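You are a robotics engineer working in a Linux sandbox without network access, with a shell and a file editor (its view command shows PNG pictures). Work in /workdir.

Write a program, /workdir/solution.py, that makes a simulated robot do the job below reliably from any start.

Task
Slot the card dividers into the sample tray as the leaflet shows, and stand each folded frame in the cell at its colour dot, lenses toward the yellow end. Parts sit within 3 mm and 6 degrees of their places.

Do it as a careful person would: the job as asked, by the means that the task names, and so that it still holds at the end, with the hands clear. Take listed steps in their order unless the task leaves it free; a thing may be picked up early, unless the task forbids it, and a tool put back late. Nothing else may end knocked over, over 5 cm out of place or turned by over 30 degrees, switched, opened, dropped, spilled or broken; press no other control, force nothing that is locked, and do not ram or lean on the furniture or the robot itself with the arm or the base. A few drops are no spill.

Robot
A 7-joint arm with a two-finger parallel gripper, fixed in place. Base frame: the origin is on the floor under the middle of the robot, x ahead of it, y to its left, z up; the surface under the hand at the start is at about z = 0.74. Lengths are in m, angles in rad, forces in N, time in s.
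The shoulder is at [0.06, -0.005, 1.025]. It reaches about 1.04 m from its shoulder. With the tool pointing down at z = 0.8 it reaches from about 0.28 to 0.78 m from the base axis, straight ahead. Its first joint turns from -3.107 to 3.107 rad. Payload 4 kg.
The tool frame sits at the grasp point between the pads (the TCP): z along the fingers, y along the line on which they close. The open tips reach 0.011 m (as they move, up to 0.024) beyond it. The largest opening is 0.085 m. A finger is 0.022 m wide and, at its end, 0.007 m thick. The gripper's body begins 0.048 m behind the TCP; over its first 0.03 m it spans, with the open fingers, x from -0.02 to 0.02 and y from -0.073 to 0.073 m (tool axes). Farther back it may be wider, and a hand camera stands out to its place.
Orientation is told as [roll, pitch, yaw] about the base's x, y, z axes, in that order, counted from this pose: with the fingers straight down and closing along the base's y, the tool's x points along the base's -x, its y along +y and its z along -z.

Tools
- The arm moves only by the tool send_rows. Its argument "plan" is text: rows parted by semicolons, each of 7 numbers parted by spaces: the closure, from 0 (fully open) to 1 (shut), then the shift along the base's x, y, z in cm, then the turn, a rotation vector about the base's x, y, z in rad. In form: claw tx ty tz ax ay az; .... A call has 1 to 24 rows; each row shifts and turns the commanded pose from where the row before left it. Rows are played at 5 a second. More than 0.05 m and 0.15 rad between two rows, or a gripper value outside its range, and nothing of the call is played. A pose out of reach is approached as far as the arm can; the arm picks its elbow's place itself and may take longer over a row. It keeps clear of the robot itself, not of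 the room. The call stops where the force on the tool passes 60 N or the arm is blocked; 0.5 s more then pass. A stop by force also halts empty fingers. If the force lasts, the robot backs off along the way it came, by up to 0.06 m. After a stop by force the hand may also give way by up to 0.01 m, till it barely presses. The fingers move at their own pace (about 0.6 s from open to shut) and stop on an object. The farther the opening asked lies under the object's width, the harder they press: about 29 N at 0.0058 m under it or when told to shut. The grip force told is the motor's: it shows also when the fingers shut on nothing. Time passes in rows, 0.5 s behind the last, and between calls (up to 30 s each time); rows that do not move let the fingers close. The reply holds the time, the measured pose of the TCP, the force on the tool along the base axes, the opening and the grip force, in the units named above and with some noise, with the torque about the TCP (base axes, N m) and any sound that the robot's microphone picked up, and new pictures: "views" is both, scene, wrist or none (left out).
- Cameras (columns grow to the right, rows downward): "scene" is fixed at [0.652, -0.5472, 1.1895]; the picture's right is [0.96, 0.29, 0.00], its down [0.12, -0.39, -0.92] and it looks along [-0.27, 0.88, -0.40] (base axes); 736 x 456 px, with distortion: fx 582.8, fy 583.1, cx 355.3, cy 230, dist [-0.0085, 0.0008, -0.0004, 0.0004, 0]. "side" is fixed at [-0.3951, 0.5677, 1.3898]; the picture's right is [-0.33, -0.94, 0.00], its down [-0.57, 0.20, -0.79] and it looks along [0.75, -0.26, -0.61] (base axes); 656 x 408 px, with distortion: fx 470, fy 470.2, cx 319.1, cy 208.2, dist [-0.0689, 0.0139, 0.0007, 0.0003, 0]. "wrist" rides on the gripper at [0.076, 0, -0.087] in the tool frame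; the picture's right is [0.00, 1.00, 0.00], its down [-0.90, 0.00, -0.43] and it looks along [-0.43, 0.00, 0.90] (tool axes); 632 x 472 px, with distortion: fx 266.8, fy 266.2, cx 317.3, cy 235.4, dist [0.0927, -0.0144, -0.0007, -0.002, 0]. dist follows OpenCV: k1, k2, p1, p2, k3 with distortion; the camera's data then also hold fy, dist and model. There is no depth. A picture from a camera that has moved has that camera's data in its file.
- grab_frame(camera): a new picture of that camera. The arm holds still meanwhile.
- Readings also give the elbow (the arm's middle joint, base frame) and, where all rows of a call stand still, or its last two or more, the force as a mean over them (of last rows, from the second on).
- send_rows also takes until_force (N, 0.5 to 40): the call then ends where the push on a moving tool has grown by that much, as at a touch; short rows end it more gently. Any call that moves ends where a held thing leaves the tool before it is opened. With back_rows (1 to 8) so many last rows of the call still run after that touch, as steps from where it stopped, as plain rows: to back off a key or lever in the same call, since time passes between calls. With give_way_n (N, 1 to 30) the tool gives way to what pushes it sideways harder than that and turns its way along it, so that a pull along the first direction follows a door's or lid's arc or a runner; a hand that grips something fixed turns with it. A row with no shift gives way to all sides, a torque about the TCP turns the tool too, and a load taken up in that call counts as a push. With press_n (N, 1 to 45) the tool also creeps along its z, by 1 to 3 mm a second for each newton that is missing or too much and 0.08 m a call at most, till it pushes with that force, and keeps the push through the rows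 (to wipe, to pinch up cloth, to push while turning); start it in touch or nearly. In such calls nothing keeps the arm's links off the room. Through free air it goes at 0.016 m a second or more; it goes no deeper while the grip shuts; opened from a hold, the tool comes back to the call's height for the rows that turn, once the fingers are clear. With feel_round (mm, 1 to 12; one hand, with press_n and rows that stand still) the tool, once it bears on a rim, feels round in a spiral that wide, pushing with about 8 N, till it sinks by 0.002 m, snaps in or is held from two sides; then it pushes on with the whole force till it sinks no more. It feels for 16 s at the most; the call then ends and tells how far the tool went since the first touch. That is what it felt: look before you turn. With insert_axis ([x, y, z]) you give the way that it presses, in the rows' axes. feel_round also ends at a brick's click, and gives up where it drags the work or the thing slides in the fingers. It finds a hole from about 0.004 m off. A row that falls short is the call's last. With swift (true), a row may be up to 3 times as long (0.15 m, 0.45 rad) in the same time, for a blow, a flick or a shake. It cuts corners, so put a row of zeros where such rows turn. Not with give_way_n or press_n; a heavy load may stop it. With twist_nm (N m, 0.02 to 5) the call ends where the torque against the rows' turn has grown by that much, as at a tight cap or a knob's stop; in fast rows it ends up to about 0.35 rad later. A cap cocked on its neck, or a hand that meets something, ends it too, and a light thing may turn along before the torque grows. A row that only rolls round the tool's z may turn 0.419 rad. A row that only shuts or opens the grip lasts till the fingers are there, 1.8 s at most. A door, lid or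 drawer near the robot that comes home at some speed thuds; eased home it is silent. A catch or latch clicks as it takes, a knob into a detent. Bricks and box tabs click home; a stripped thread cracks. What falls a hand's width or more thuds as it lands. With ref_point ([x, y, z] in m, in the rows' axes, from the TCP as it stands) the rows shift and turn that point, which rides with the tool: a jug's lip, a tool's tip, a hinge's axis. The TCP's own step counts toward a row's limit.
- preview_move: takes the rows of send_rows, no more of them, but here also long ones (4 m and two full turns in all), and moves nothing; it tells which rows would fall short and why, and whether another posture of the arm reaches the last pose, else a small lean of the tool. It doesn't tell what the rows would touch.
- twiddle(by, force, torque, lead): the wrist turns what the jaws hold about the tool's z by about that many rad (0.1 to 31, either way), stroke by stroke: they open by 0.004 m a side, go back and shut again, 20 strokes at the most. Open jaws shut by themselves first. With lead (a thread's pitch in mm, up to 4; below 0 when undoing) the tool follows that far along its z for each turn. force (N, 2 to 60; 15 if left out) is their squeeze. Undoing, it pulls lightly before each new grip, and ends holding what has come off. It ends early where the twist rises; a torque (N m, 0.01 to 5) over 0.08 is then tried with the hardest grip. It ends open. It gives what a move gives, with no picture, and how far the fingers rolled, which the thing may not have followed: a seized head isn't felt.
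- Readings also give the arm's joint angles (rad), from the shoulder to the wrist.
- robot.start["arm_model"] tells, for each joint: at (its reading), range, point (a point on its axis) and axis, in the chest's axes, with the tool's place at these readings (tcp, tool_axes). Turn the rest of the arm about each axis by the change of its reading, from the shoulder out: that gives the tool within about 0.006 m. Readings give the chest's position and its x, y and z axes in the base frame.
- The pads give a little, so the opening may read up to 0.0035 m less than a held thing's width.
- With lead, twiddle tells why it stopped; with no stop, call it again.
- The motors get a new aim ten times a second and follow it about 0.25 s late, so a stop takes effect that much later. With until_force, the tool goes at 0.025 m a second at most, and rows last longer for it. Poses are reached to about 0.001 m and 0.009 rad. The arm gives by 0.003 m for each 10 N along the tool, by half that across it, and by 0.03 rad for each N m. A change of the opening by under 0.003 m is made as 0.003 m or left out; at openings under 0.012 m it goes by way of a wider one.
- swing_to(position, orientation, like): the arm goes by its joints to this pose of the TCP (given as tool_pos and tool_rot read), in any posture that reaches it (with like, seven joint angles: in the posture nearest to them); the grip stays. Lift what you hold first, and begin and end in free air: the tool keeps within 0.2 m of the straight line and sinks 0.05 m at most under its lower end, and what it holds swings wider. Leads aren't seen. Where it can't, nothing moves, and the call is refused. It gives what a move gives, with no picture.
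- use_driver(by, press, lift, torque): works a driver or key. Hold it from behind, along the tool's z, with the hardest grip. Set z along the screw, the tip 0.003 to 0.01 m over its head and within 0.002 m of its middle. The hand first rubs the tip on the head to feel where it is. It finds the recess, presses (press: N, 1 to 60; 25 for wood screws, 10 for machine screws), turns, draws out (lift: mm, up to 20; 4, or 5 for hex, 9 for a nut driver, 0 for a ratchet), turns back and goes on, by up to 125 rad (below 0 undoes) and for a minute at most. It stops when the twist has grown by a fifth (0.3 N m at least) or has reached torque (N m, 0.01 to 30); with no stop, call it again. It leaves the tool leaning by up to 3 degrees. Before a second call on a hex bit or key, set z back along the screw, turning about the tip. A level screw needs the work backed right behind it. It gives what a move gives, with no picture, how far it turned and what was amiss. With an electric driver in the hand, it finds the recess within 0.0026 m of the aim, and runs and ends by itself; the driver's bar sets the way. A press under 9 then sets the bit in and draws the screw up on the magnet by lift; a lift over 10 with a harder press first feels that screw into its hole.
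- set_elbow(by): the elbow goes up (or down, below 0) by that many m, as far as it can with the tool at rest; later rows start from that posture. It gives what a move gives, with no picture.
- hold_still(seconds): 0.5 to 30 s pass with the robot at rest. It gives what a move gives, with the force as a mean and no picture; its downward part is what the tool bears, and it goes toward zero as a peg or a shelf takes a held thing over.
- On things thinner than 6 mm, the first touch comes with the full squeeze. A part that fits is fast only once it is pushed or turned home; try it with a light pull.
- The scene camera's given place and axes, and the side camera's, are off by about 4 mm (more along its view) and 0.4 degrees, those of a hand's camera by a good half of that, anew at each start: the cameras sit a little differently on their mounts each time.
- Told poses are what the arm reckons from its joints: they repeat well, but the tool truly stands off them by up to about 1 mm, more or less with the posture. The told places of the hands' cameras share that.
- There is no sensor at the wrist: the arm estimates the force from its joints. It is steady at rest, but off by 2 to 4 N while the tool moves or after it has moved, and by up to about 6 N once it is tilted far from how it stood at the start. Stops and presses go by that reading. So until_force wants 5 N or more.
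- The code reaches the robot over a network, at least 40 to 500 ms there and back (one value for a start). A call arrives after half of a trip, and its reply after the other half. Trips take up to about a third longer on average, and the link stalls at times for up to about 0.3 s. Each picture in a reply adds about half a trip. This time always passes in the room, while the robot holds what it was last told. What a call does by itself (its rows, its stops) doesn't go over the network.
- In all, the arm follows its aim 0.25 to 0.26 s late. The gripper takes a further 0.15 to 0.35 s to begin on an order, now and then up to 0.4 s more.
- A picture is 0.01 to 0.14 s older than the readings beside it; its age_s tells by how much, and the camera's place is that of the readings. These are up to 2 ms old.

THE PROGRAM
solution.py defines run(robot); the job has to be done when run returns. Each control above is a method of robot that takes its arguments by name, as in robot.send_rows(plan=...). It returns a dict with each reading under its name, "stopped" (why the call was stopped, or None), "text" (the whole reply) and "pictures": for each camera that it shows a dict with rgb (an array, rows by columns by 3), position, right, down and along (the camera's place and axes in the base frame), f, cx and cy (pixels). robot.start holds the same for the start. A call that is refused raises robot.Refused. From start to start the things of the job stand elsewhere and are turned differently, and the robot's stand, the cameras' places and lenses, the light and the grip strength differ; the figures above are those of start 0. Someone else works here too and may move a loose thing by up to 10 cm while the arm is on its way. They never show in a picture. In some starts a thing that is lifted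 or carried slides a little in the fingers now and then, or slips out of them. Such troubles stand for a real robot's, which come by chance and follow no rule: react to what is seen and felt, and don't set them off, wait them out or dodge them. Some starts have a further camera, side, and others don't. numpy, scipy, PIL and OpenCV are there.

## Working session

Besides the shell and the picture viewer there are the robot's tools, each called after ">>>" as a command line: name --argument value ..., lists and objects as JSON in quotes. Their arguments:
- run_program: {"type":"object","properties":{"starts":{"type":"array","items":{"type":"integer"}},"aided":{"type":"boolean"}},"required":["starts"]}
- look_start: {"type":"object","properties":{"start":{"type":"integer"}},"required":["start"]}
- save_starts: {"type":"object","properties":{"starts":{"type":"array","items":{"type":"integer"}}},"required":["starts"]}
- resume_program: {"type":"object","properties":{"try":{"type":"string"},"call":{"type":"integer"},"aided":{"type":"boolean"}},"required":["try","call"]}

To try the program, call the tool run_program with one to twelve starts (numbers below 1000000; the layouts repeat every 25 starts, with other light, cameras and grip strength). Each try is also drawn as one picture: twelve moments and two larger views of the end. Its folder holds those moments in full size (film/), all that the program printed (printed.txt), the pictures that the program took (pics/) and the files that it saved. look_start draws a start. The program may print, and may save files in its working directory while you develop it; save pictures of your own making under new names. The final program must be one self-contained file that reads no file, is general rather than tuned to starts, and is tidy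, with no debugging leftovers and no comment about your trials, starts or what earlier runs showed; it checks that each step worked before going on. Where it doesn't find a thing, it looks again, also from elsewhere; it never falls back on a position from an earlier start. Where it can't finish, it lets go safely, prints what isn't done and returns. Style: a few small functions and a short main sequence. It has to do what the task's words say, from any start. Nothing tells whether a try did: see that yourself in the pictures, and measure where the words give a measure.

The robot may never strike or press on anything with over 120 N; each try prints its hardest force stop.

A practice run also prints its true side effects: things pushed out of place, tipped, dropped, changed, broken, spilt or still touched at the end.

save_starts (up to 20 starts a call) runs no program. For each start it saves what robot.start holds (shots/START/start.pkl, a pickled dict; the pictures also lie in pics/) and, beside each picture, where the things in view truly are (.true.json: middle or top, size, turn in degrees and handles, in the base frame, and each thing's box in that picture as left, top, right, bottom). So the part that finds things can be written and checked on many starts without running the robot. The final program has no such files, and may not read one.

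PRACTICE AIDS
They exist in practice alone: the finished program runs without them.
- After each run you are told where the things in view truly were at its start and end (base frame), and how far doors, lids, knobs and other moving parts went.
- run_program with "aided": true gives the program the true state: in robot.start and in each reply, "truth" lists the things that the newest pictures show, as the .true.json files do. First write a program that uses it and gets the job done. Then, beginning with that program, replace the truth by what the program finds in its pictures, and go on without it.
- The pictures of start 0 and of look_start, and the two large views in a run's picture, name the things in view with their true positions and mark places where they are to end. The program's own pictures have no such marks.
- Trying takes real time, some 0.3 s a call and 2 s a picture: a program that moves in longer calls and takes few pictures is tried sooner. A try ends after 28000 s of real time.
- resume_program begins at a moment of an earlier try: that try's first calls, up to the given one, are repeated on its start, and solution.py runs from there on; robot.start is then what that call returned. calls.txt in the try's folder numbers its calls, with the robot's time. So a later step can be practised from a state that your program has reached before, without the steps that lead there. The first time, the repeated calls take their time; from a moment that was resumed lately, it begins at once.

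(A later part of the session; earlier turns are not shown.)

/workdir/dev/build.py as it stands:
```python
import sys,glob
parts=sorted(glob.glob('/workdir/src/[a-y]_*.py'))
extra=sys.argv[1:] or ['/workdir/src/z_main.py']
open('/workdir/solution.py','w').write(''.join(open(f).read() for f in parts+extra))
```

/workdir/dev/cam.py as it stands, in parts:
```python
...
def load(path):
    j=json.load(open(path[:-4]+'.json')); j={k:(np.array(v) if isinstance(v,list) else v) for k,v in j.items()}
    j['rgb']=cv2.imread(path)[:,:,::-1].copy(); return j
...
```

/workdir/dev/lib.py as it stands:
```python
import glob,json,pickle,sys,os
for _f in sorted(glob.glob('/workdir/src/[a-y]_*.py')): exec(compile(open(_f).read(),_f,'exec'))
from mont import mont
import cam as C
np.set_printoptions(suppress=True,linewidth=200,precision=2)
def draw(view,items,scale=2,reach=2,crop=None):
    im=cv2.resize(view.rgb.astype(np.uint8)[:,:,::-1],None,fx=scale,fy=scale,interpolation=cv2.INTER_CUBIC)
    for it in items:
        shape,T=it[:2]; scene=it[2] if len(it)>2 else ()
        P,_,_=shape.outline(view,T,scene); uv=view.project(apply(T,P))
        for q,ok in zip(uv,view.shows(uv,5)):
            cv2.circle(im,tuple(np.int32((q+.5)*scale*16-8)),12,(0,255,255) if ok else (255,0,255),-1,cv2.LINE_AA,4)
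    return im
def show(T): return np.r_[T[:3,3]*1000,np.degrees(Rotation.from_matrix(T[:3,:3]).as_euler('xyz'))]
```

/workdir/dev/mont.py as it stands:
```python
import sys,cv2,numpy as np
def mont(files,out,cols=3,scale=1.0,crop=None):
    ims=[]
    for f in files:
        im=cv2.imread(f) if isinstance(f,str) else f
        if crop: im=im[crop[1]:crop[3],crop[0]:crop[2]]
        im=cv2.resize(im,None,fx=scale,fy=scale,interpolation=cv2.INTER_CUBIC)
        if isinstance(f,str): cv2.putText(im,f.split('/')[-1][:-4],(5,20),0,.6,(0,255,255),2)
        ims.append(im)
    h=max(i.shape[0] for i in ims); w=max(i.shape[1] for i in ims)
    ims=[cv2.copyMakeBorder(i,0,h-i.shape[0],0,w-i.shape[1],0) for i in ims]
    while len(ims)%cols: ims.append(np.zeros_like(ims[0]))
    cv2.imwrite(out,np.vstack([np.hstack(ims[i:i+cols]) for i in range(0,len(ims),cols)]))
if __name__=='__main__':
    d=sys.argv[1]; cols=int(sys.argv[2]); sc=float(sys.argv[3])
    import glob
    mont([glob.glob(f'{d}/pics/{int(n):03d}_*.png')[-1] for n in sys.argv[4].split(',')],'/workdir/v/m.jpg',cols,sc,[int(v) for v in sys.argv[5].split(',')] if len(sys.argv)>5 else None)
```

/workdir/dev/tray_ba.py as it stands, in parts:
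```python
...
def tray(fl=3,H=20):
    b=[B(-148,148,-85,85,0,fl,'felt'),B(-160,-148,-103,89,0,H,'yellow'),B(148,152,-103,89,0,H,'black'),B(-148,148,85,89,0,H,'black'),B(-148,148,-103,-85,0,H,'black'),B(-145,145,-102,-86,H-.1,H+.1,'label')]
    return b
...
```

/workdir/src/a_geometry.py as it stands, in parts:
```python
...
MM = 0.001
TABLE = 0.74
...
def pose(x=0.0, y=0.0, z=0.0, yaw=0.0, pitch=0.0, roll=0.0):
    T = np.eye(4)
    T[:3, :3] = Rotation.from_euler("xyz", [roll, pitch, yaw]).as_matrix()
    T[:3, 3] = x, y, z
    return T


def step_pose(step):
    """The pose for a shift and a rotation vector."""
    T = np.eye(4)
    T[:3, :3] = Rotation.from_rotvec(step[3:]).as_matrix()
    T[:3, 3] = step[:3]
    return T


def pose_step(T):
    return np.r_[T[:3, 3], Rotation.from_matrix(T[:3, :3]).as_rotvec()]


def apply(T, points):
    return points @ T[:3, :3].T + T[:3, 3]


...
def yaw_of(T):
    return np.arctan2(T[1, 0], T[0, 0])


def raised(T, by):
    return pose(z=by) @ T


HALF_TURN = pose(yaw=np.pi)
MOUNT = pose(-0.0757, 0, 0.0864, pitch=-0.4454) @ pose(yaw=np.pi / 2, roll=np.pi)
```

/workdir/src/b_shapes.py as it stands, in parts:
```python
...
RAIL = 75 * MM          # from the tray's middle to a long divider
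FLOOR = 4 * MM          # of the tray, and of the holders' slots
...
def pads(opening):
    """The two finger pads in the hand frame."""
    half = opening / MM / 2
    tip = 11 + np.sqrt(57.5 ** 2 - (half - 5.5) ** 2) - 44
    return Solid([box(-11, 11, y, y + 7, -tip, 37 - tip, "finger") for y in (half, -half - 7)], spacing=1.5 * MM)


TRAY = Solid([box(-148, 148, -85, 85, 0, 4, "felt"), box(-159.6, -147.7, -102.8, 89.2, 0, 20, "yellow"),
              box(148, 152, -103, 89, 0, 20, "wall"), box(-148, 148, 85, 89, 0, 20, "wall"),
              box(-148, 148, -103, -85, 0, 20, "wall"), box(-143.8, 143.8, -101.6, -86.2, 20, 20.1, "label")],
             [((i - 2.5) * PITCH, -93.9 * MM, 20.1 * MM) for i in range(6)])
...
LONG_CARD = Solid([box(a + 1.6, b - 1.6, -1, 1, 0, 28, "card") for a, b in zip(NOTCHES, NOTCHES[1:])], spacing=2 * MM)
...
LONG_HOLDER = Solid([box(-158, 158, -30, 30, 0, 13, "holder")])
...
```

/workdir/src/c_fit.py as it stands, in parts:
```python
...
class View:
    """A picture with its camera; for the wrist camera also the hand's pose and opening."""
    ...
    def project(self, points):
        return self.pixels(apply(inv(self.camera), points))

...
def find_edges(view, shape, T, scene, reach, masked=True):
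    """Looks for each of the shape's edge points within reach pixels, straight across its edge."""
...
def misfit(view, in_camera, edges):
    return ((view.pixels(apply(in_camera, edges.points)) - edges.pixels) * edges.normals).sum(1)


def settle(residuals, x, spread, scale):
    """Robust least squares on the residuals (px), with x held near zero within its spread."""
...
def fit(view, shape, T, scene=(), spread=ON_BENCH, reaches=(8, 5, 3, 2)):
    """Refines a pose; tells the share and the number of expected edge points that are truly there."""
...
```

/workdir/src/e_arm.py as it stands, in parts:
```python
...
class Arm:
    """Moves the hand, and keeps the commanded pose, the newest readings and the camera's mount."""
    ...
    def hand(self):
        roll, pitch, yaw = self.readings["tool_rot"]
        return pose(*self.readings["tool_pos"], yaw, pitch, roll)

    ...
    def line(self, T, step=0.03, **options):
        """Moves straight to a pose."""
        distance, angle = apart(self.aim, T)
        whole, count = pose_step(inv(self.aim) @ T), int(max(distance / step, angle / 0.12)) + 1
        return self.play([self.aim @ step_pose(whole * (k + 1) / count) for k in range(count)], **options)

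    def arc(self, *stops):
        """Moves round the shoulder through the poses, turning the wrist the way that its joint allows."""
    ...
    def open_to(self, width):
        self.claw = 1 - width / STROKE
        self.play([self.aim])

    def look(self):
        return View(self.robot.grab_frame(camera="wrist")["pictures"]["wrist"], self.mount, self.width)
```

```bash
cd /workdir; ls runs/005_start10/pics | grep wrist.png | tr '\n' ' '; python3 dev/mont.py runs/005_start10 4 0.7 $(ls runs/005_start10/pics | grep wrist.png | cut -c1-3 | tail -n +3 | tr '\n' ',' | sed 's/,$//'); cat runs/005_start10/calls.txt | tr '\n' ';'; python3 -c "
import pickle
L=pickle.load(open('runs/005_start10/log.pkl','rb'))
for t in L['truth']: print(t)"
```

```text
000_wrist.png 005_wrist.png 008_wrist.png 010_wrist.png 012_wrist.png 015_wrist.png 017_wrist.png 020_wrist.png 022_wrist.png 024_wrist.png 030_wrist.png 034_wrist.png 038_wrist.png 041_wrist.png 045_wrist.png 1 0.9 s send_rows;2 7.6 s swing_to;3 10.2 s send_rows;4 10.7 s grab_frame;5 12.7 s send_rows;6 13.1 s grab_frame;7 15.1 s send_rows;8 15.5 s grab_frame;9 17.6 s send_rows;10 17.9 s grab_frame;11 19.9 s send_rows;12 20.3 s grab_frame;13 22.4 s send_rows;14 22.8 s grab_frame;15 24.9 s send_rows;16 25.3 s grab_frame;17 27.3 s send_rows;18 27.7 s grab_frame;19 29.8 s send_rows;20 30.1 s grab_frame;21 36.0 s send_rows;22 39.5 s send_rows;23 40.5 s send_rows;24 40.9 s grab_frame;25 44.4 s send_rows;26 46.2 s send_rows;27 46.6 s grab_frame;28 50.0 s send_rows;29 51.5 s send_rows;30 51.9 s grab_frame;31 53.7 s send_rows;32 54.9 s send_rows;33 55.3 s grab_frame;34 56.7 s send_rows;35 58.2 s send_rows;36 58.5 s grab_frame;{'name': 'leaflet', 'centre': [0.876, -0.105, 0.873], 'size': [0.42, 0.193, 0.265], 'yaw': -89.0, 'tilt': 0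, 'foot_top_z': [0.74, 1.005]}
{'name': 'odds tin', 'centre': [0.365, 0.233, 0.749], 'size': [0.052, 0.052, 0.018], 'yaw': -96.0, 'tilt': 0, 'foot_top_z': [0.74, 0.758]}
{'name': 'short divider holder', 'centre': [0.615, 0.258, 0.746], 'size': [0.17, 0.19, 0.013], 'yaw': -109.0, 'tilt': 0, 'foot_top_z': [0.74, 0.753]}
{'name': 'sample tray', 'centre': [0.556, -0.029, 0.75], 'size': [0.312, 0.192, 0.02], 'yaw': -88.0, 'tilt': 0, 'foot_top_z': [0.74, 0.76]}
{'name': 'long card divider', 'centre': [0.345, -0.019, 0.758], 'size': [0.294, 0.002, 0.028], 'yaw': -103.0, 'tilt': 0, 'foot_top_z': [0.744, 0.772]}
{'name': 'long card divider', 'centre': [0.382, -0.028, 0.758], 'size': [0.294, 0.002, 0.028], 'yaw': -103.0, 'tilt': 0, 'foot_top_z': [0.744, 0.772]}
{'name': 'short card divider', 'centre': [0.638, 0.326, 0.758], 'size': [0.168, 0.002, 0.028], 'yaw': -19.0, 'tilt': 0, 'foot_top_z': [0.744, 0.772]}
{'name': 'short card divider', 'centre': [0.627, 0.292, 0.758], 'size': [0.168, 0.002, 0.028], 'yaw': -19.0, 'tilt': 0, 'foot_top_z': [0.744, 0.772]}
{'name': 'short card divider', 'centre': [0.615, 0.258, 0.758], 'size': [0.168, 0.002, 0.028], 'yaw': -19.0, 'tilt': 0, 'foot_top_z': [0.744, 0.772]}
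{'name': 'short card divider', 'centre': [0.603, 0.224, 0.758], 'size': [0.168, 0.002, 0.028], 'yaw': -19.0, 'tilt': 0, 'foot_top_z': [0.744, 0.772]}
{'name': 'short card divider', 'centre': [0.592, 0.19, 0.758], 'size': [0.168, 0.002, 0.028], 'yaw': -19.0, 'tilt': 0, 'foot_top_z': [0.744, 0.772]}
{'name': 'sample frame', 'centre': [0.655, -0.351, 0.761], 'size': [0.137, 0.013, 0.043], 'yaw': 174.0, 'tilt': 0, 'foot_top_z': [0.74, 0.783]}
{'name': 'sample frame', 'centre': [0.378, -0.268, 0.761], 'size': [0.137, 0.013, 0.043], 'yaw': -151.0, 'tilt': 0, 'foot_top_z': [0.74, 0.783]}
{'name': 'sample frame', 'centre': [0.731, -0.471, 0.761], 'size': [0.137, 0.013, 0.043], 'yaw': -119.0, 'tilt': 0, 'foot_top_z': [0.74, 0.783]}
{'name': 'sample frame', 'centre': [0.506, -0.496, 0.761], 'size': [0.137, 0.013, 0.043], 'yaw': 76.0, 'tilt': 0, 'foot_top_z': [0.74, 0.783]}
{'name': 'sample frame', 'centre': [0.684, -0.273, 0.761], 'size': [0.137, 0.013, 0.043], 'yaw': -164.0, 'tilt': 0, 'foot_top_z': [0.74, 0.783]}
{'name': 'sample frame', 'centre': [0.479, -0.37, 0.761], 'size': [0.137, 0.013, 0.043], 'yaw': -163.0, 'tilt': 0, 'foot_top_z': [0.74, 0.783]}
{'name': 'long divider holder', 'centre': [0.364, -0.024, 0.746], 'size': [0.316, 0.06, 0.013], 'yaw': -103.0, 'tilt': 0, 'foot_top_z': [0.74, 0.753]}
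{'name': 'steel test ball', 'centre': [0.365, 0.233, 0.752], 'size': [0.016, 0.016, 0.016], 'yaw': -96.0, 'tilt': 0, 'foot_top_z': [0.744, 0.76]}
```

View /workdir/v/m.jpg

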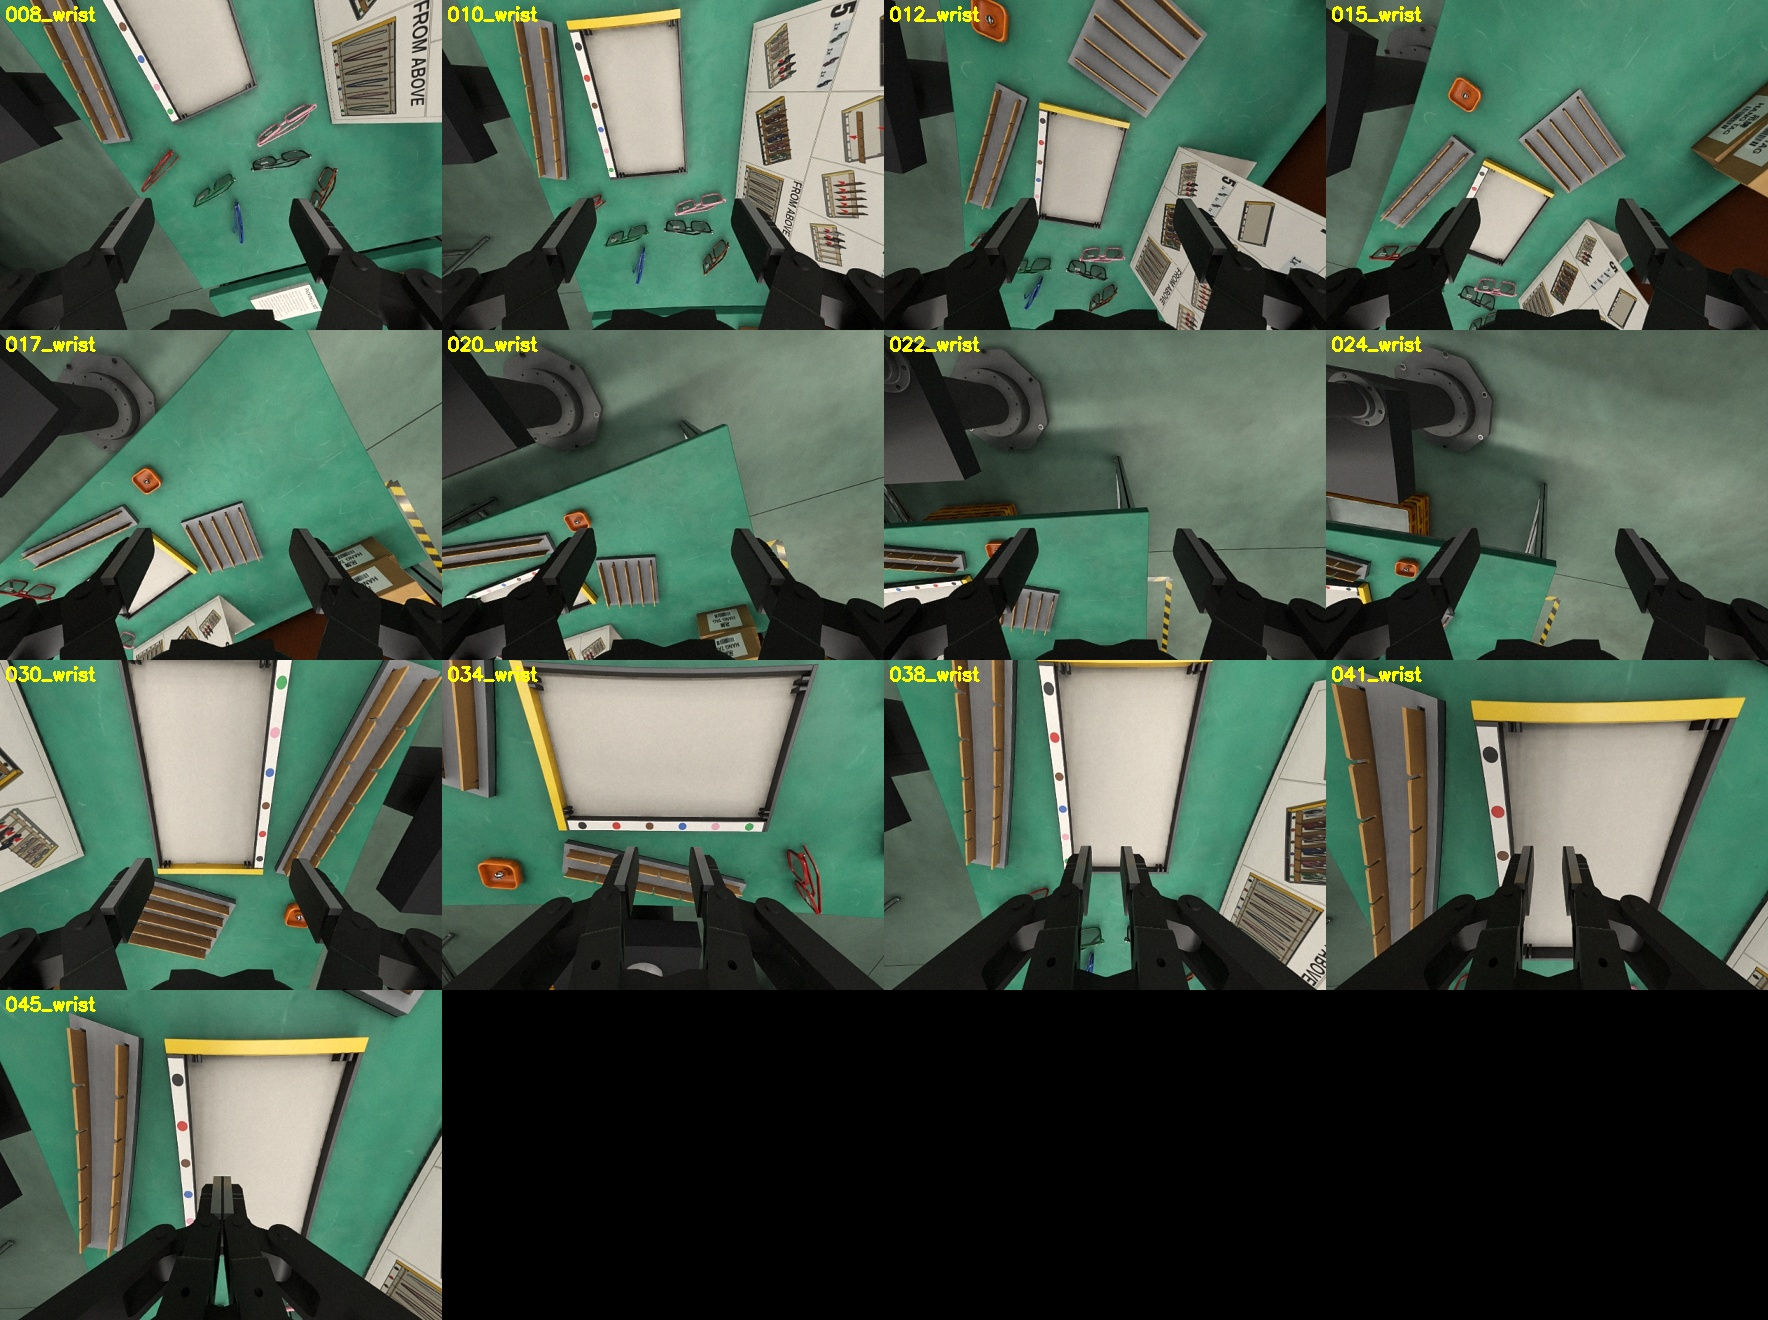

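```bash
cd /workdir; cat >> dev/lib.py <<'E'
def load_log(run):
    L=pickle.load(open(f'{run}/log.pkl','rb'))
    for e in L['log']:
        if 'pic' in e: e['pic']=dict(e['pic'],rgb=cv2.imdecode(e['pic']['rgb'],1))
    return L
def tpose(t):
    T=pose(*t['centre'][:2],TABLE,np.radians(t['yaw']))
    if t['name']=='sample tray': T=T@pose(.004,.007)
    if t['name']=='short divider holder': T=T@pose(yaw=np.pi/2)
    if 'card' in t['name']: T=raised(T,t['foot_top_z'][0]-TABLE)
    return T
E
cat > dev/t_cal.py <<'E'
from lib import *
def calib(entries,tray,usepads=False,verbose=True):
    x=np.zeros(12); spread=np.r_[.003,.003,.003,.005,.005,.005,.01,.01,.001,.003,.003,.1]
    views=[View(e['pic'],MOUNT,e['width']) for e in entries]
    for reach in (10,6,4,2,2):
        M=MOUNT@step_pose(x[:6]); T=tray@step_pose(x[6:]); obs=[]
        for v in views:
            v.camera=v.hand@M
            obs.append((v,find_edges(v,TRAY,T,(),reach)))
        def res(x):
            M=MOUNT@step_pose(x[:6]); T=tray@step_pose(x[6:])
            return np.concatenate([misfit(v,inv(v.hand@M)@T,e) for v,e in obs])
        x=settle(res,x,spread,reach/4)
    if verbose: print(x*1000,[ (round(float(np.median(abs(misfit(v,inv(v.camera)@T,e)))),2),len(e.points),e.expected) for v,e in obs])
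    return M,T,views
if __name__=='__main__':
    L=load_log(sys.argv[1]); tray=tpose([t for t in L['truth'] if t['name']=='sample tray'][0])
    E=[e for e in L['log'] if e['tag'] in('tray','shut')]
    calib(E[:3],tray); calib(E[1:],tray)
    M,T,views=calib(E,tray)
    ims=[]
    for v in views:
        im=cv2.resize(np.clip(v.rgb*2.5,0,255).astype(np.uint8)[:,:,::-1],None,fx=5,fy=5,interpolation=cv2.INTER_CUBIC)
        P=pads(v.opening).points
        for q in v.project(apply(v.hand,P)): cv2.circle(im,tuple(np.int32((q+.5)*5*16-8)),14,(0,0,255),-1,cv2.LINE_AA,4)
        ims.append(im[255*5:385*5,195*5:365*5] if v.opening>.05 else im[255*5:385*5,235*5:405*5])
    mont([ims[i] for i in (0,1,2,4)],'v/m.jpg',2)
E
python3 dev/t_cal.py runs/005_start10
```

```text
[ 0.32 -0.15  0.61  2.52  0.14 -0.3  -0.01 -1.08  0.09 -4.11  0.5  -8.4 ] [(0.1, 409, 414), (0.16, 531, 552), (0.14, 264, 264)]
[ 0.59 -0.8   0.48  0.6   0.27 -2.21  0.16 -0.92  0.09 -4.57  1.64 -6.63] [(0.17, 529, 551), (0.16, 267, 267), (0.15, 210, 212), (0.09, 235, 237)]
[ 0.23 -0.86  0.37  0.35  1.11 -3.23  0.02 -1.03  0.15 -4.48  2.4  -5.44] [(0.11, 410, 415), (0.16, 533, 552), (0.11, 266, 266), (0.18, 210, 212), (0.09, 235, 237)]
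```

View /workdir/v/m.jpg

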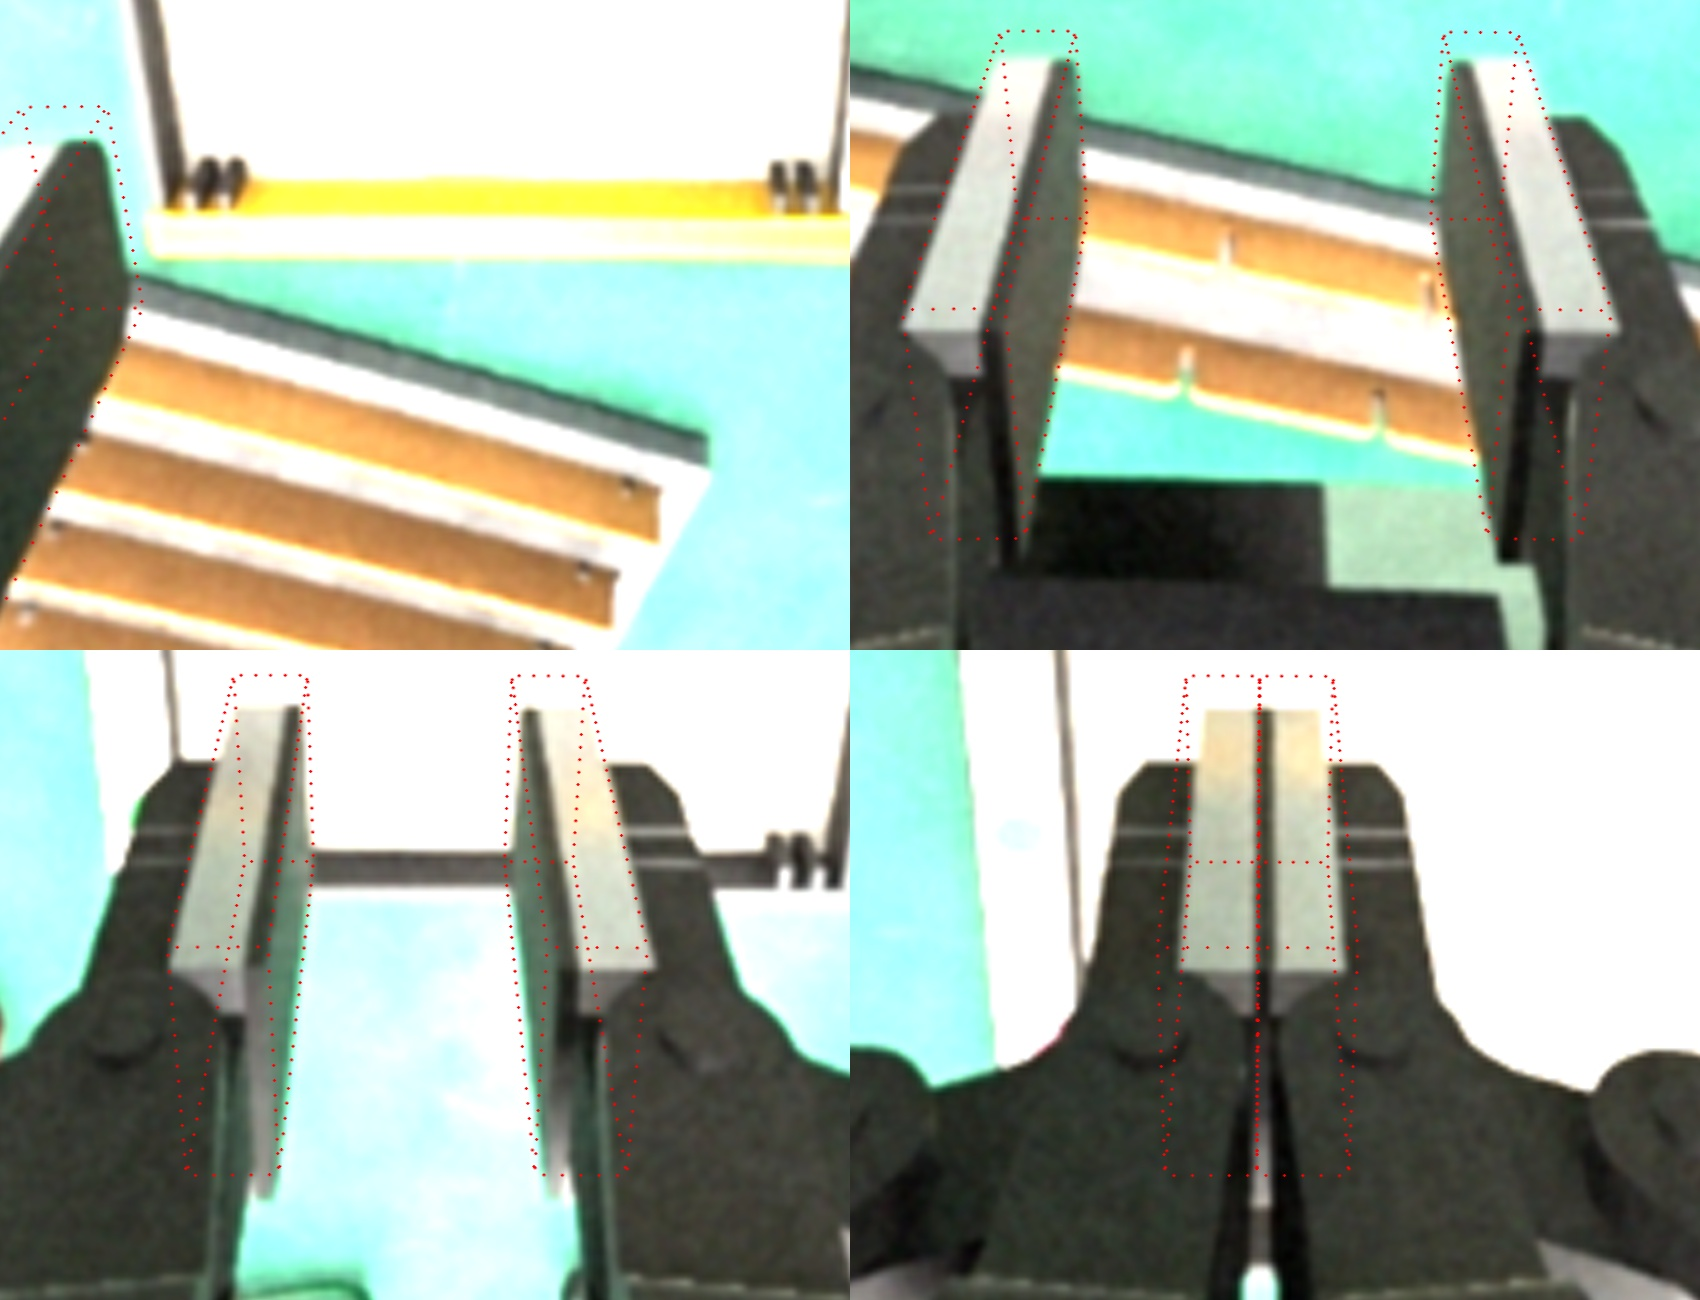

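```bash
cd /workdir; cat >> src/c_fit.py <<'E'


def calibrate(views, tray):
    """The camera's true mount and the tray's pose, from pictures of the tray taken with the hand turned."""
    x, spread = np.zeros(12), np.array([3, 3, 3, 5, 5, 5, 10, 10, 1, 3, 3, 100]) * MM
    for reach in (10, 6, 4, 2, 2):
        for view in views:
            view.camera = view.hand @ MOUNT @ step_pose(x[:6])
        seen = [(view, find_edges(view, TRAY, tray @ step_pose(x[6:]), (), reach)) for view in views]
        x = settle(lambda d: np.concatenate(
            [misfit(view, inv(view.hand @ MOUNT @ step_pose(d[:6])) @ tray @ step_pose(d[6:]), edges)
             for view, edges in seen]), x, spread, reach / 4)
    return MOUNT @ step_pose(x[:6]), tray @ step_pose(x[6:])
E
cat > dev/aid.py <<'E'

import pickle
np.set_printoptions(suppress=True,linewidth=200,precision=2)
def show(T): return np.r_[T[:3,3]*1000,np.degrees(Rotation.from_matrix(T[:3,:3]).as_euler('xyz'))]
class Spy:
    """Wraps the robot: keeps truth and pictures."""
    def __init__(s,robot):
        s.r=robot; s.start=robot.start; s.Refused=robot.Refused; s.log=[]; s.truth={}; s.last=robot.start; s.note(robot.start); s.tag=''; s.n=0
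    def note(s,r):
        for t in r.get('truth') or []:
            if 'centre' in t and 'size' in t:
                for k in list(s.truth):
                    if k[0]==t['name'] and norm(np.subtract(k[1],t['centre']))<.012: del s.truth[k]
                s.truth[(t['name'],tuple(t['centre']))]=t
    def get(s,n): return [t for t in s.truth.values() if t['name']==n]
    def grab_frame(s,**k):
        r=s.r.grab_frame(**k); s.note(r); s.n+=1; s.now=r.get('truth') or []
        p=dict(r['pictures'][k['camera']]); p['rgb']=cv2.imencode('.png',p['rgb'])[1]
        s.log.append(dict(tag=s.tag,pic=p,width=s.last['grip_width'],truth=r.get('truth'),call=s.n,cam=k['camera']))
        return r
    def __getattr__(s,name):
        def f(**k):
            r=getattr(s.r,name)(**k); s.n+=1
            if 'grip_width' in r: s.last=r
            return r
        return f
    def save(s,**k): pickle.dump(dict(log=s.log,truth=list(s.truth.values()),**k),open('log.pkl','wb'))
def tpose(t):
    T=pose(*t['centre'][:2],TABLE,np.radians(t['yaw']))
    if t['name']=='sample tray': T=T@pose(.004,.007)
    if t['name']=='short divider holder': T=T@pose(yaw=np.pi/2)
    if 'card' in t['name']: T=raised(T,t['foot_top_z'][0]-TABLE)
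    return T
E
cat > dev/ex3.py <<'E'

def run(robot):
    robot=Spy(robot); arm=Arm(robot)
    try: go(robot,arm)
    finally: robot.save(mount=arm.mount)
def go(robot,arm):
    def P(*a): print(robot.n,len(robot.log),*a)
    def state(): return 'z %.1f F %s w %.1f g %.0f %s'%(1000*(arm.hand[2,3]-TABLE),arm.readings['contact_force'],arm.width*1000,arm.readings['grasp_force'],arm.readings['stopped'])
    tray=tpose(robot.get('sample tray')[0]); views=[]
    for yaw,x,y,z in ((np.pi,0,-.02,.21),(-np.pi/2,0,-.04,.19),(0,-.04,-.04,.14)):
        arm.arc(tray@pose(x,y,z,yaw)); views.append(arm.look())
    arm.mount,tray=calibrate(views,tray); P('mount',1000*pose_step(inv(MOUNT)@arm.mount),show(tray))
    for w in (.002,.025):
        arm.open_to(w); arm.line(tray@pose(z=.036)); P(state())
        for k in range(14):
            arm.line(raised(arm.aim,-.001)); P(state())
            if arm.readings['contact_force'][2]>10: break
        arm.line(raised(arm.aim,.06))
    holder=tpose(robot.get('long divider holder')[0])
    if (holder[:3,0]@tray[:3,0])<0: holder=holder@HALF_TURN
    G=pose(z=.018+.022)
    inside=[]
    for slot,rail in ((.019,RAIL),(-.019,-RAIL)):
        arm.open_to(.02)
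        card=holder@pose(0,slot,FLOOR)
        arm.arc(raised(arm.aim,.02),raised(card@G,.05)); v=arm.look()
        cards=[(LONG_CARD,holder@pose(0,s,FLOOR)) for s in (.019,-.019) if s<=slot]
        f=fit(v,LONG_HOLDER,holder,cards); holder=f.pose; P('holder',show(holder),f[1:])
        f=fit(v,LONG_CARD,holder@pose(0,slot,FLOOR),[(LONG_HOLDER,holder)],np.array([.002,.001,.0003,.005,.002,.005]),(4,2,2)); P('card',show(inv(holder)@f.pose),f[1:])
        card=f.pose; card=pose(*card[:3,3],yaw_of(card))
        arm.line(card@G); arm.look(); P(state(),show(inv(card)@arm.hand)); arm.open_to(0); P(state()); held=inv(arm.hand)@card; arm.look()
        arm.line(raised(arm.aim,.05)); P(state()); v=arm.look()
        HELD=np.array([.003,.001,.0005,.005,.005,.01])
        f=fit(v,LONG_CARD,v.hand@held,[(LONG_HOLDER,holder)],HELD,(5,3,2)); P('held',show(held),show(inv(v.hand)@f.pose),f[1:])
        target=pose(0,rail,FLOOR)
        arm.arc(raised(tray@target@inv(held),.04))
        arm.line(raised(tray@target@inv(held),.02))
        for k in range(4):
            v=arm.look()
            f=fit(v,TRAY,tray,[(LONG_CARD,v.hand@held)]+[(s,tray@T) for s,T in inside],reaches=(5,3,2)); tray=f.pose
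            g=fit(v,LONG_CARD,v.hand@held,[(TRAY,tray)],HELD,(5,3,2))
            P('tray',show(tray),f[1:],'held',show(inv(v.hand)@g.pose),g[1:])
            e=inv(tray@target)@g.pose; P('   err',show(e))
            if abs(e[0,3])<.0004 and abs(e[1,3])+.147*abs(yaw_of(e))<.001: break
            arm.line(tray@target@inv(pose(*e[:2,3],0,yaw_of(e)))@inv(tray@target)@arm.aim)
        robot.grab_frame(camera='scene')
        arm.line(raised(arm.aim,-.022),step=.004,until_force=6); P(state(),show(inv(tray@target)@arm.hand@held)); arm.look()
        arm.open_to(.012); P(state()); arm.line(raised(arm.aim,.05)); v=arm.look()
        P([(t['name'],show(inv(tray)@tpose(t)),t['tilt']) for t in robot.now if t['name']=='long card divider'])
        inside.append((LONG_CARD,target))
    robot.grab_frame(camera='scene')
E
python3 dev/build.py dev/aid.py dev/ex3.py
```

```text
(no output)
```

>>> run_program --starts '[0]' --aided true

```text
start 0: the program ran to its end; ended at 92 s after 92 calls; force stops 0; side effects: none; picture: runs/006_start0/film.png
truly, at the start (base frame, m): sample tray middle [0.416, 0.397, 0.75], turned -42.0 degrees; long card divider middle [0.225, 0.283, 0.758], turned -41.0 degrees; long card divider middle [0.25, 0.312, 0.758], turned -41.0 degrees; short card divider middle [0.121, 0.648, 0.758], turned 45.0 degrees; short card divider middle [0.147, 0.623, 0.758], turned 45.0 degrees; short card divider middle [0.173, 0.597, 0.758], turned 45.0 degrees; short card divider middle [0.198, 0.572, 0.758], turned 45.0 degrees; short card divider middle [0.224, 0.547, 0.758], turned 45.0 degrees; sample frame middle [0.668, 0.261, 0.761], turned -145.0 degrees; sample frame middle [0.433, 0.104, 0.761], turned -148.0 degrees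; sample frame middle [0.694, 0.167, 0.761], turned -138.0 degrees; sample frame middle [0.611, -0.003, 0.761], turned -158.0 degrees; sample frame middle [0.534, 0.228, 0.761], turned 52.0 degrees; sample frame middle [0.558, 0.125, 0.761], turned -142.0 degrees; left temple middle [0.52, 0.235, 0.766], turned to 8.0 degrees (shut 8.0, open 90.0); right temple middle [0.532, 0.234, 0.766], turned to 0.0 degrees (shut 0.0, open 90.0)
truly, at the end (base frame, m): sample tray middle [0.416, 0.397, 0.75], turned -42.0 degrees; long card divider middle [0.373, 0.345, 0.758], turned -42.0 degrees; long card divider middle [0.473, 0.455, 0.758], turned -42.0 degrees; short card divider middle [0.121, 0.648, 0.758], turned 45.0 degrees; short card divider middle [0.147, 0.623, 0.758], turned 45.0 degrees; short card divider middle [0.173, 0.597, 0.758], turned 45.0 degrees; short card divider middle [0.198, 0.572, 0.758], turned 45.0 degrees; short card divider middle [0.224, 0.547, 0.758], turned 45.0 degrees; sample frame middle [0.668, 0.261, 0.761], turned -145.0 degrees; sample frame middle [0.433, 0.104, 0.761], turned -148.0 degrees; sample frame middle [0.694, 0.167, 0.761], turned -138.0 degrees; sample frame middle [0.611, -0.003, 0.761], turned -158.0 degrees; sample frame middle [0.534, 0.228, 0.761], turned 52.0 degrees; sample frame middle [0.558, 0.125, 0.761], turned -142.0 degrees; long divider holder middle [0.238, 0.298, 0.746], turned -41.0 degrees; left temple middle [0.52, 0.235, 0.766], turned to 8.0 degrees (shut 8.0, open 90.0)
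truly, parts that move: left temple turns from 8 (shut) to 90 (open) degrees: 8 at the start, 8 to 8 on the way, 8 at the end; right temple turns from 0 (shut) to 90 (open) degrees: 0 at the start, 0 to 0 on the way, 0 at the end
-0.08  -0.15 -42.63] (1.0, 51) held [ -0.48   1.45 -35.51  -0.03   0.14   0.7 ] (0.36, 36)
57 10    err [ 0.99  0.89 15.62  0.18 -0.03  0.62]
59 11 tray [423.72 400.69 740.49  -0.08  -0.17 -42.62] (1.0, 52) held [ -0.39   0.84 -35.54  -0.08   0.12  -0.24] (0.51, 51)
59 11    err [-0.38 -0.19 15.52  0.11 -0.05 -0.81]
62 12 z 39.3 F [-0.9, -0.3, 0.3] w 2.2 g 23 stopped in row 6: the force on the tool changed by as much as was asked; the commanded pose now lies on the row's line, as far along as the tool got [-0.51 -1.49 -0.66  0.19 -0.01  0.28]
64 13 z 39.1 F [-1.7, -1.4, -0.1] w 11.8 g 0 None
66 14 [('long card divider', array([ -66.54, -221.16,    3.4 ,    0.08,    0.16,    1.62]), 0), ('long card divider', array([-0.5 , 73.33,  3.61,  0.08,  0.17,  0.62]), 0)]
69 15 holder [238.31 298.12 739.74   0.01  -0.02 -41.59] (1.0, 89)
69 15 card [ -1.33 -18.99   3.95  -0.     0.03  -0.05] (0.7311475409836066, 223)
71 16 z 42.7 F [-0.4, -1.1, -0.5] w 20.0 g 0 None [ 0.55  1.02 39.01  0.   -0.17  0.22]
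72 16 z 43.0 F [-0.4, -1.3, -0.1] w 2.2 g 24 None
74 17 z 93.4 F [-0.1, 0.1, -0.5] w 2.2 g 24 None
75 18 held [ -0.78  -0.87 -39.31   0.11   0.23  -0.34] [ -1.31   0.45 -39.23   0.09   0.26  -0.51] (0.8269230769230769, 86)
78 19 tray [425.18 399.56 740.46  -0.08  -0.16 -42.76] (0.8333333333333334, 130) held [  0.51   0.82 -39.49  -0.08   0.16  -0.37] (0.5267857142857143, 59)
78 19    err [ 0.11  1.28 18.89 -0.19 -0.24  0.04]
80 20 tray [425.41 399.6  740.53  -0.09  -0.15 -42.79] (0.8333333333333334, 130) held [  0.37   0.81 -39.44  -0.08   0.18  -0.38] (0.5446428571428571, 61)
80 20    err [-0.49  0.53 19.48 -0.15 -0.24  0.06]
82 21 tray [425.25 399.69 740.51  -0.09  -0.14 -42.77] (0.8387096774193549, 130) held [  0.47   0.82 -39.48  -0.08   0.17  -0.38] (0.5089285714285714, 57)
82 21    err [ 0.55  0.   19.23 -0.2  -0.25  0.03]
84 22 tray [425.24 399.7  740.49  -0.09  -0.13 -42.77] (0.8333333333333334, 130) held [  0.46   0.82 -39.48  -0.09   0.17  -0.38] (0.5267857142857143, 59)
84 22    err [ 0.51  0.11 19.36 -0.18 -0.27  0.03]
87 23 z 50.5 F [0.1, -0.6, 0.7] w 2.2 g 23 stopped in row 6: the force on the tool changed by as much as was asked; the commanded pose now lies on the row's line, as far along as the tool got [-1.54 -1.31  6.58  0.21  0.07  0.15]
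89 24 z 50.5 F [0.0, -0.5, 0.1] w 11.8 g 0 None
91 25 [('long card divider', array([ -1.2 , -75.63,   3.39,   0.1 ,   0.13,   0.77]), 0), ('long card divider', array([-2.49, 73.02,  3.64,  0.1 ,  0.13,  0.77]), 0)]
```

```bash
cd /workdir; cut -c1-230 runs/006_start0/printed.txt | head -45; cat > dev/lm.py <<'E'
from lib import *
L=load_log(sys.argv[1])['log']; cols=int(sys.argv[2]); sc=float(sys.argv[3]); ims=[]
for n in sys.argv[4].split(','):
    im=L[int(n)]['pic']['rgb'][:,:,::-1].copy()
    if len(sys.argv)>5: a,b,c,d=map(int,sys.argv[5].split(',')); im=im[b:d,a:c]
    im=cv2.resize(im,None,fx=sc,fy=sc,interpolation=cv2.INTER_CUBIC); cv2.putText(im,n+' '+L[int(n)]['tag'],(5,20),0,.6,(0,255,255),2); ims.append(im)
mont(ims,'/workdir/v/m.jpg',cols)
E
python3 dev/lm.py runs/006_start0 3 0.9 3,5,6,7,10,12,13,21,23
```

```text
7 3 mount [ 1.32  1.88 -2.35  0.25 -3.    6.19] [424.5  399.16 739.68   0.01  -0.13 -42.79]
9 3 z 34.5 F [-1.3, -0.1, -0.1] w 1.9 g 0 None
10 3 z 33.4 F [-1.4, -0.3, -0.4] w 1.9 g 0 None
11 3 z 32.2 F [-0.6, -1.1, 0.4] w 1.9 g 0 None
12 3 z 31.5 F [-0.7, -0.9, 0.1] w 1.9 g 0 None
13 3 z 31.5 F [-0.7, -0.9, 0.1] w 1.9 g 0 None
14 3 z 30.3 F [0.0, -1.0, 0.2] w 1.9 g 0 None
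15 3 z 29.4 F [0.1, -0.6, 0.1] w 1.9 g 0 None
16 3 z 28.5 F [-0.5, -0.4, 0.3] w 1.9 g 0 None
17 3 z 28.4 F [-0.7, -0.6, 2.4] w 1.9 g 0 None
18 3 z 28.2 F [-0.7, -1.2, 4.2] w 0.0 g 19 None
19 3 z 28.4 F [0.6, -0.7, -1.2] w 0.4 g 2 stopped in row 1: the held thing left the tool; the commanded pose is now the measured one
20 3 z 28.4 F [-0.5, -0.9, 3.4] w 1.5 g 0 None
21 3 z 28.0 F [-1.0, -0.4, 6.0] w 0.0 g 19 None
22 3 z 28.0 F [-0.2, -1.5, 7.9] w 0.0 g 19 None
23 3 z 28.0 F [-0.8, -0.7, 9.4] w 0.0 g 19 None
26 3 z 36.7 F [-0.2, -0.1, 0.6] w 24.8 g 0 None
27 3 z 35.6 F [-1.0, 0.2, 0.4] w 24.8 g 0 None
28 3 z 34.3 F [-1.2, 0.0, 0.6] w 24.8 g 0 None
29 3 z 33.4 F [-1.5, -0.3, 0.4] w 24.8 g 0 None
30 3 z 32.5 F [-1.0, 0.1, -0.4] w 24.8 g 0 None
31 3 z 31.2 F [-0.4, -0.2, -0.1] w 24.8 g 0 None
32 3 z 30.1 F [-0.1, -0.8, -0.2] w 24.8 g 0 None
33 3 z 29.1 F [0.0, -0.3, -0.2] w 24.8 g 0 None
34 3 z 29.1 F [-0.1, -0.4, -0.2] w 24.8 g 0 None
35 3 z 27.9 F [-0.3, 0.3, 0.4] w 24.8 g 0 None
36 3 z 27.9 F [-0.9, -0.5, 4.3] w 24.8 g 0 None
37 3 z 27.8 F [-1.2, -0.9, 5.9] w 24.8 g 0 None
38 3 z 27.8 F [-1.6, -1.5, 7.6] w 25.2 g 1 None
39 3 z 27.8 F [-2.1, -1.9, 9.3] w 25.2 g 1 None
40 3 z 27.8 F [-2.4, -2.3, 11.1] w 25.5 g 2 None
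44 4 holder [238.24 298.03 739.68   0.01  -0.02 -41.53] (1.0, 68)
44 4 card [-1.11 18.96  3.85  0.    0.03 -0.  ] (0.8187919463087249, 244)
46 5 z 38.8 F [0.0, 0.3, -0.4] w 20.0 g 0 None [ 0.27  0.02 35.27  0.   -0.11 -0.18]
47 5 z 39.1 F [-0.8, -0.4, -0.1] w 3.0 g 24 None
49 6 z 89.8 F [0.2, -0.2, 0.0] w 2.2 g 24 None
50 7 held [ -0.4    0.19 -35.57   0.     0.11   0.06] [ -0.11   0.37 -35.47  -0.01   0.16  -0.46] (0.8823529411764706, 90)
53 8 tray [423.92 400.45 740.37  -0.05  -0.13 -42.75] (1.0, 52) held [ -0.32   0.8  -35.53  -0.09   0.13  -0.27] (0.51, 51)
53 8    err [ 1.41 -0.2  16.72  0.13 -0.09 -0.69]
55 9 tray [423.6  400.42 740.42  -0.07  -0.14 -42.7 ] (0.8412698412698413, 53) held [ -0.55   0.85 -35.54  -0.06   0.12  -0.31] (0.5, 50)
55 9    err [-0.18 -0.54 15.79  0.14 -0.09  0.25]
57 10 tray [423.66 400.99 740.5   -0.08  -0.15 -42.63] (1.0, 51) held [ -0.48   1.45 -35.51  -0.03   0.14   0.7 ] (0.36, 36)
57 10    err [ 0.99  0.89 15.62  0.18 -0.03  0.62]
59 11 tray [423.72 400.69 740.49  -0.08  -0.17 -42.62] (1.0, 52) held [ -0.39   0.84 -35.54  -0.08   0.12  -0.24] (0.51, 51)
59 11    err [-0.38 -0.19 15.52  0.11 -0.05 -0.81]
```

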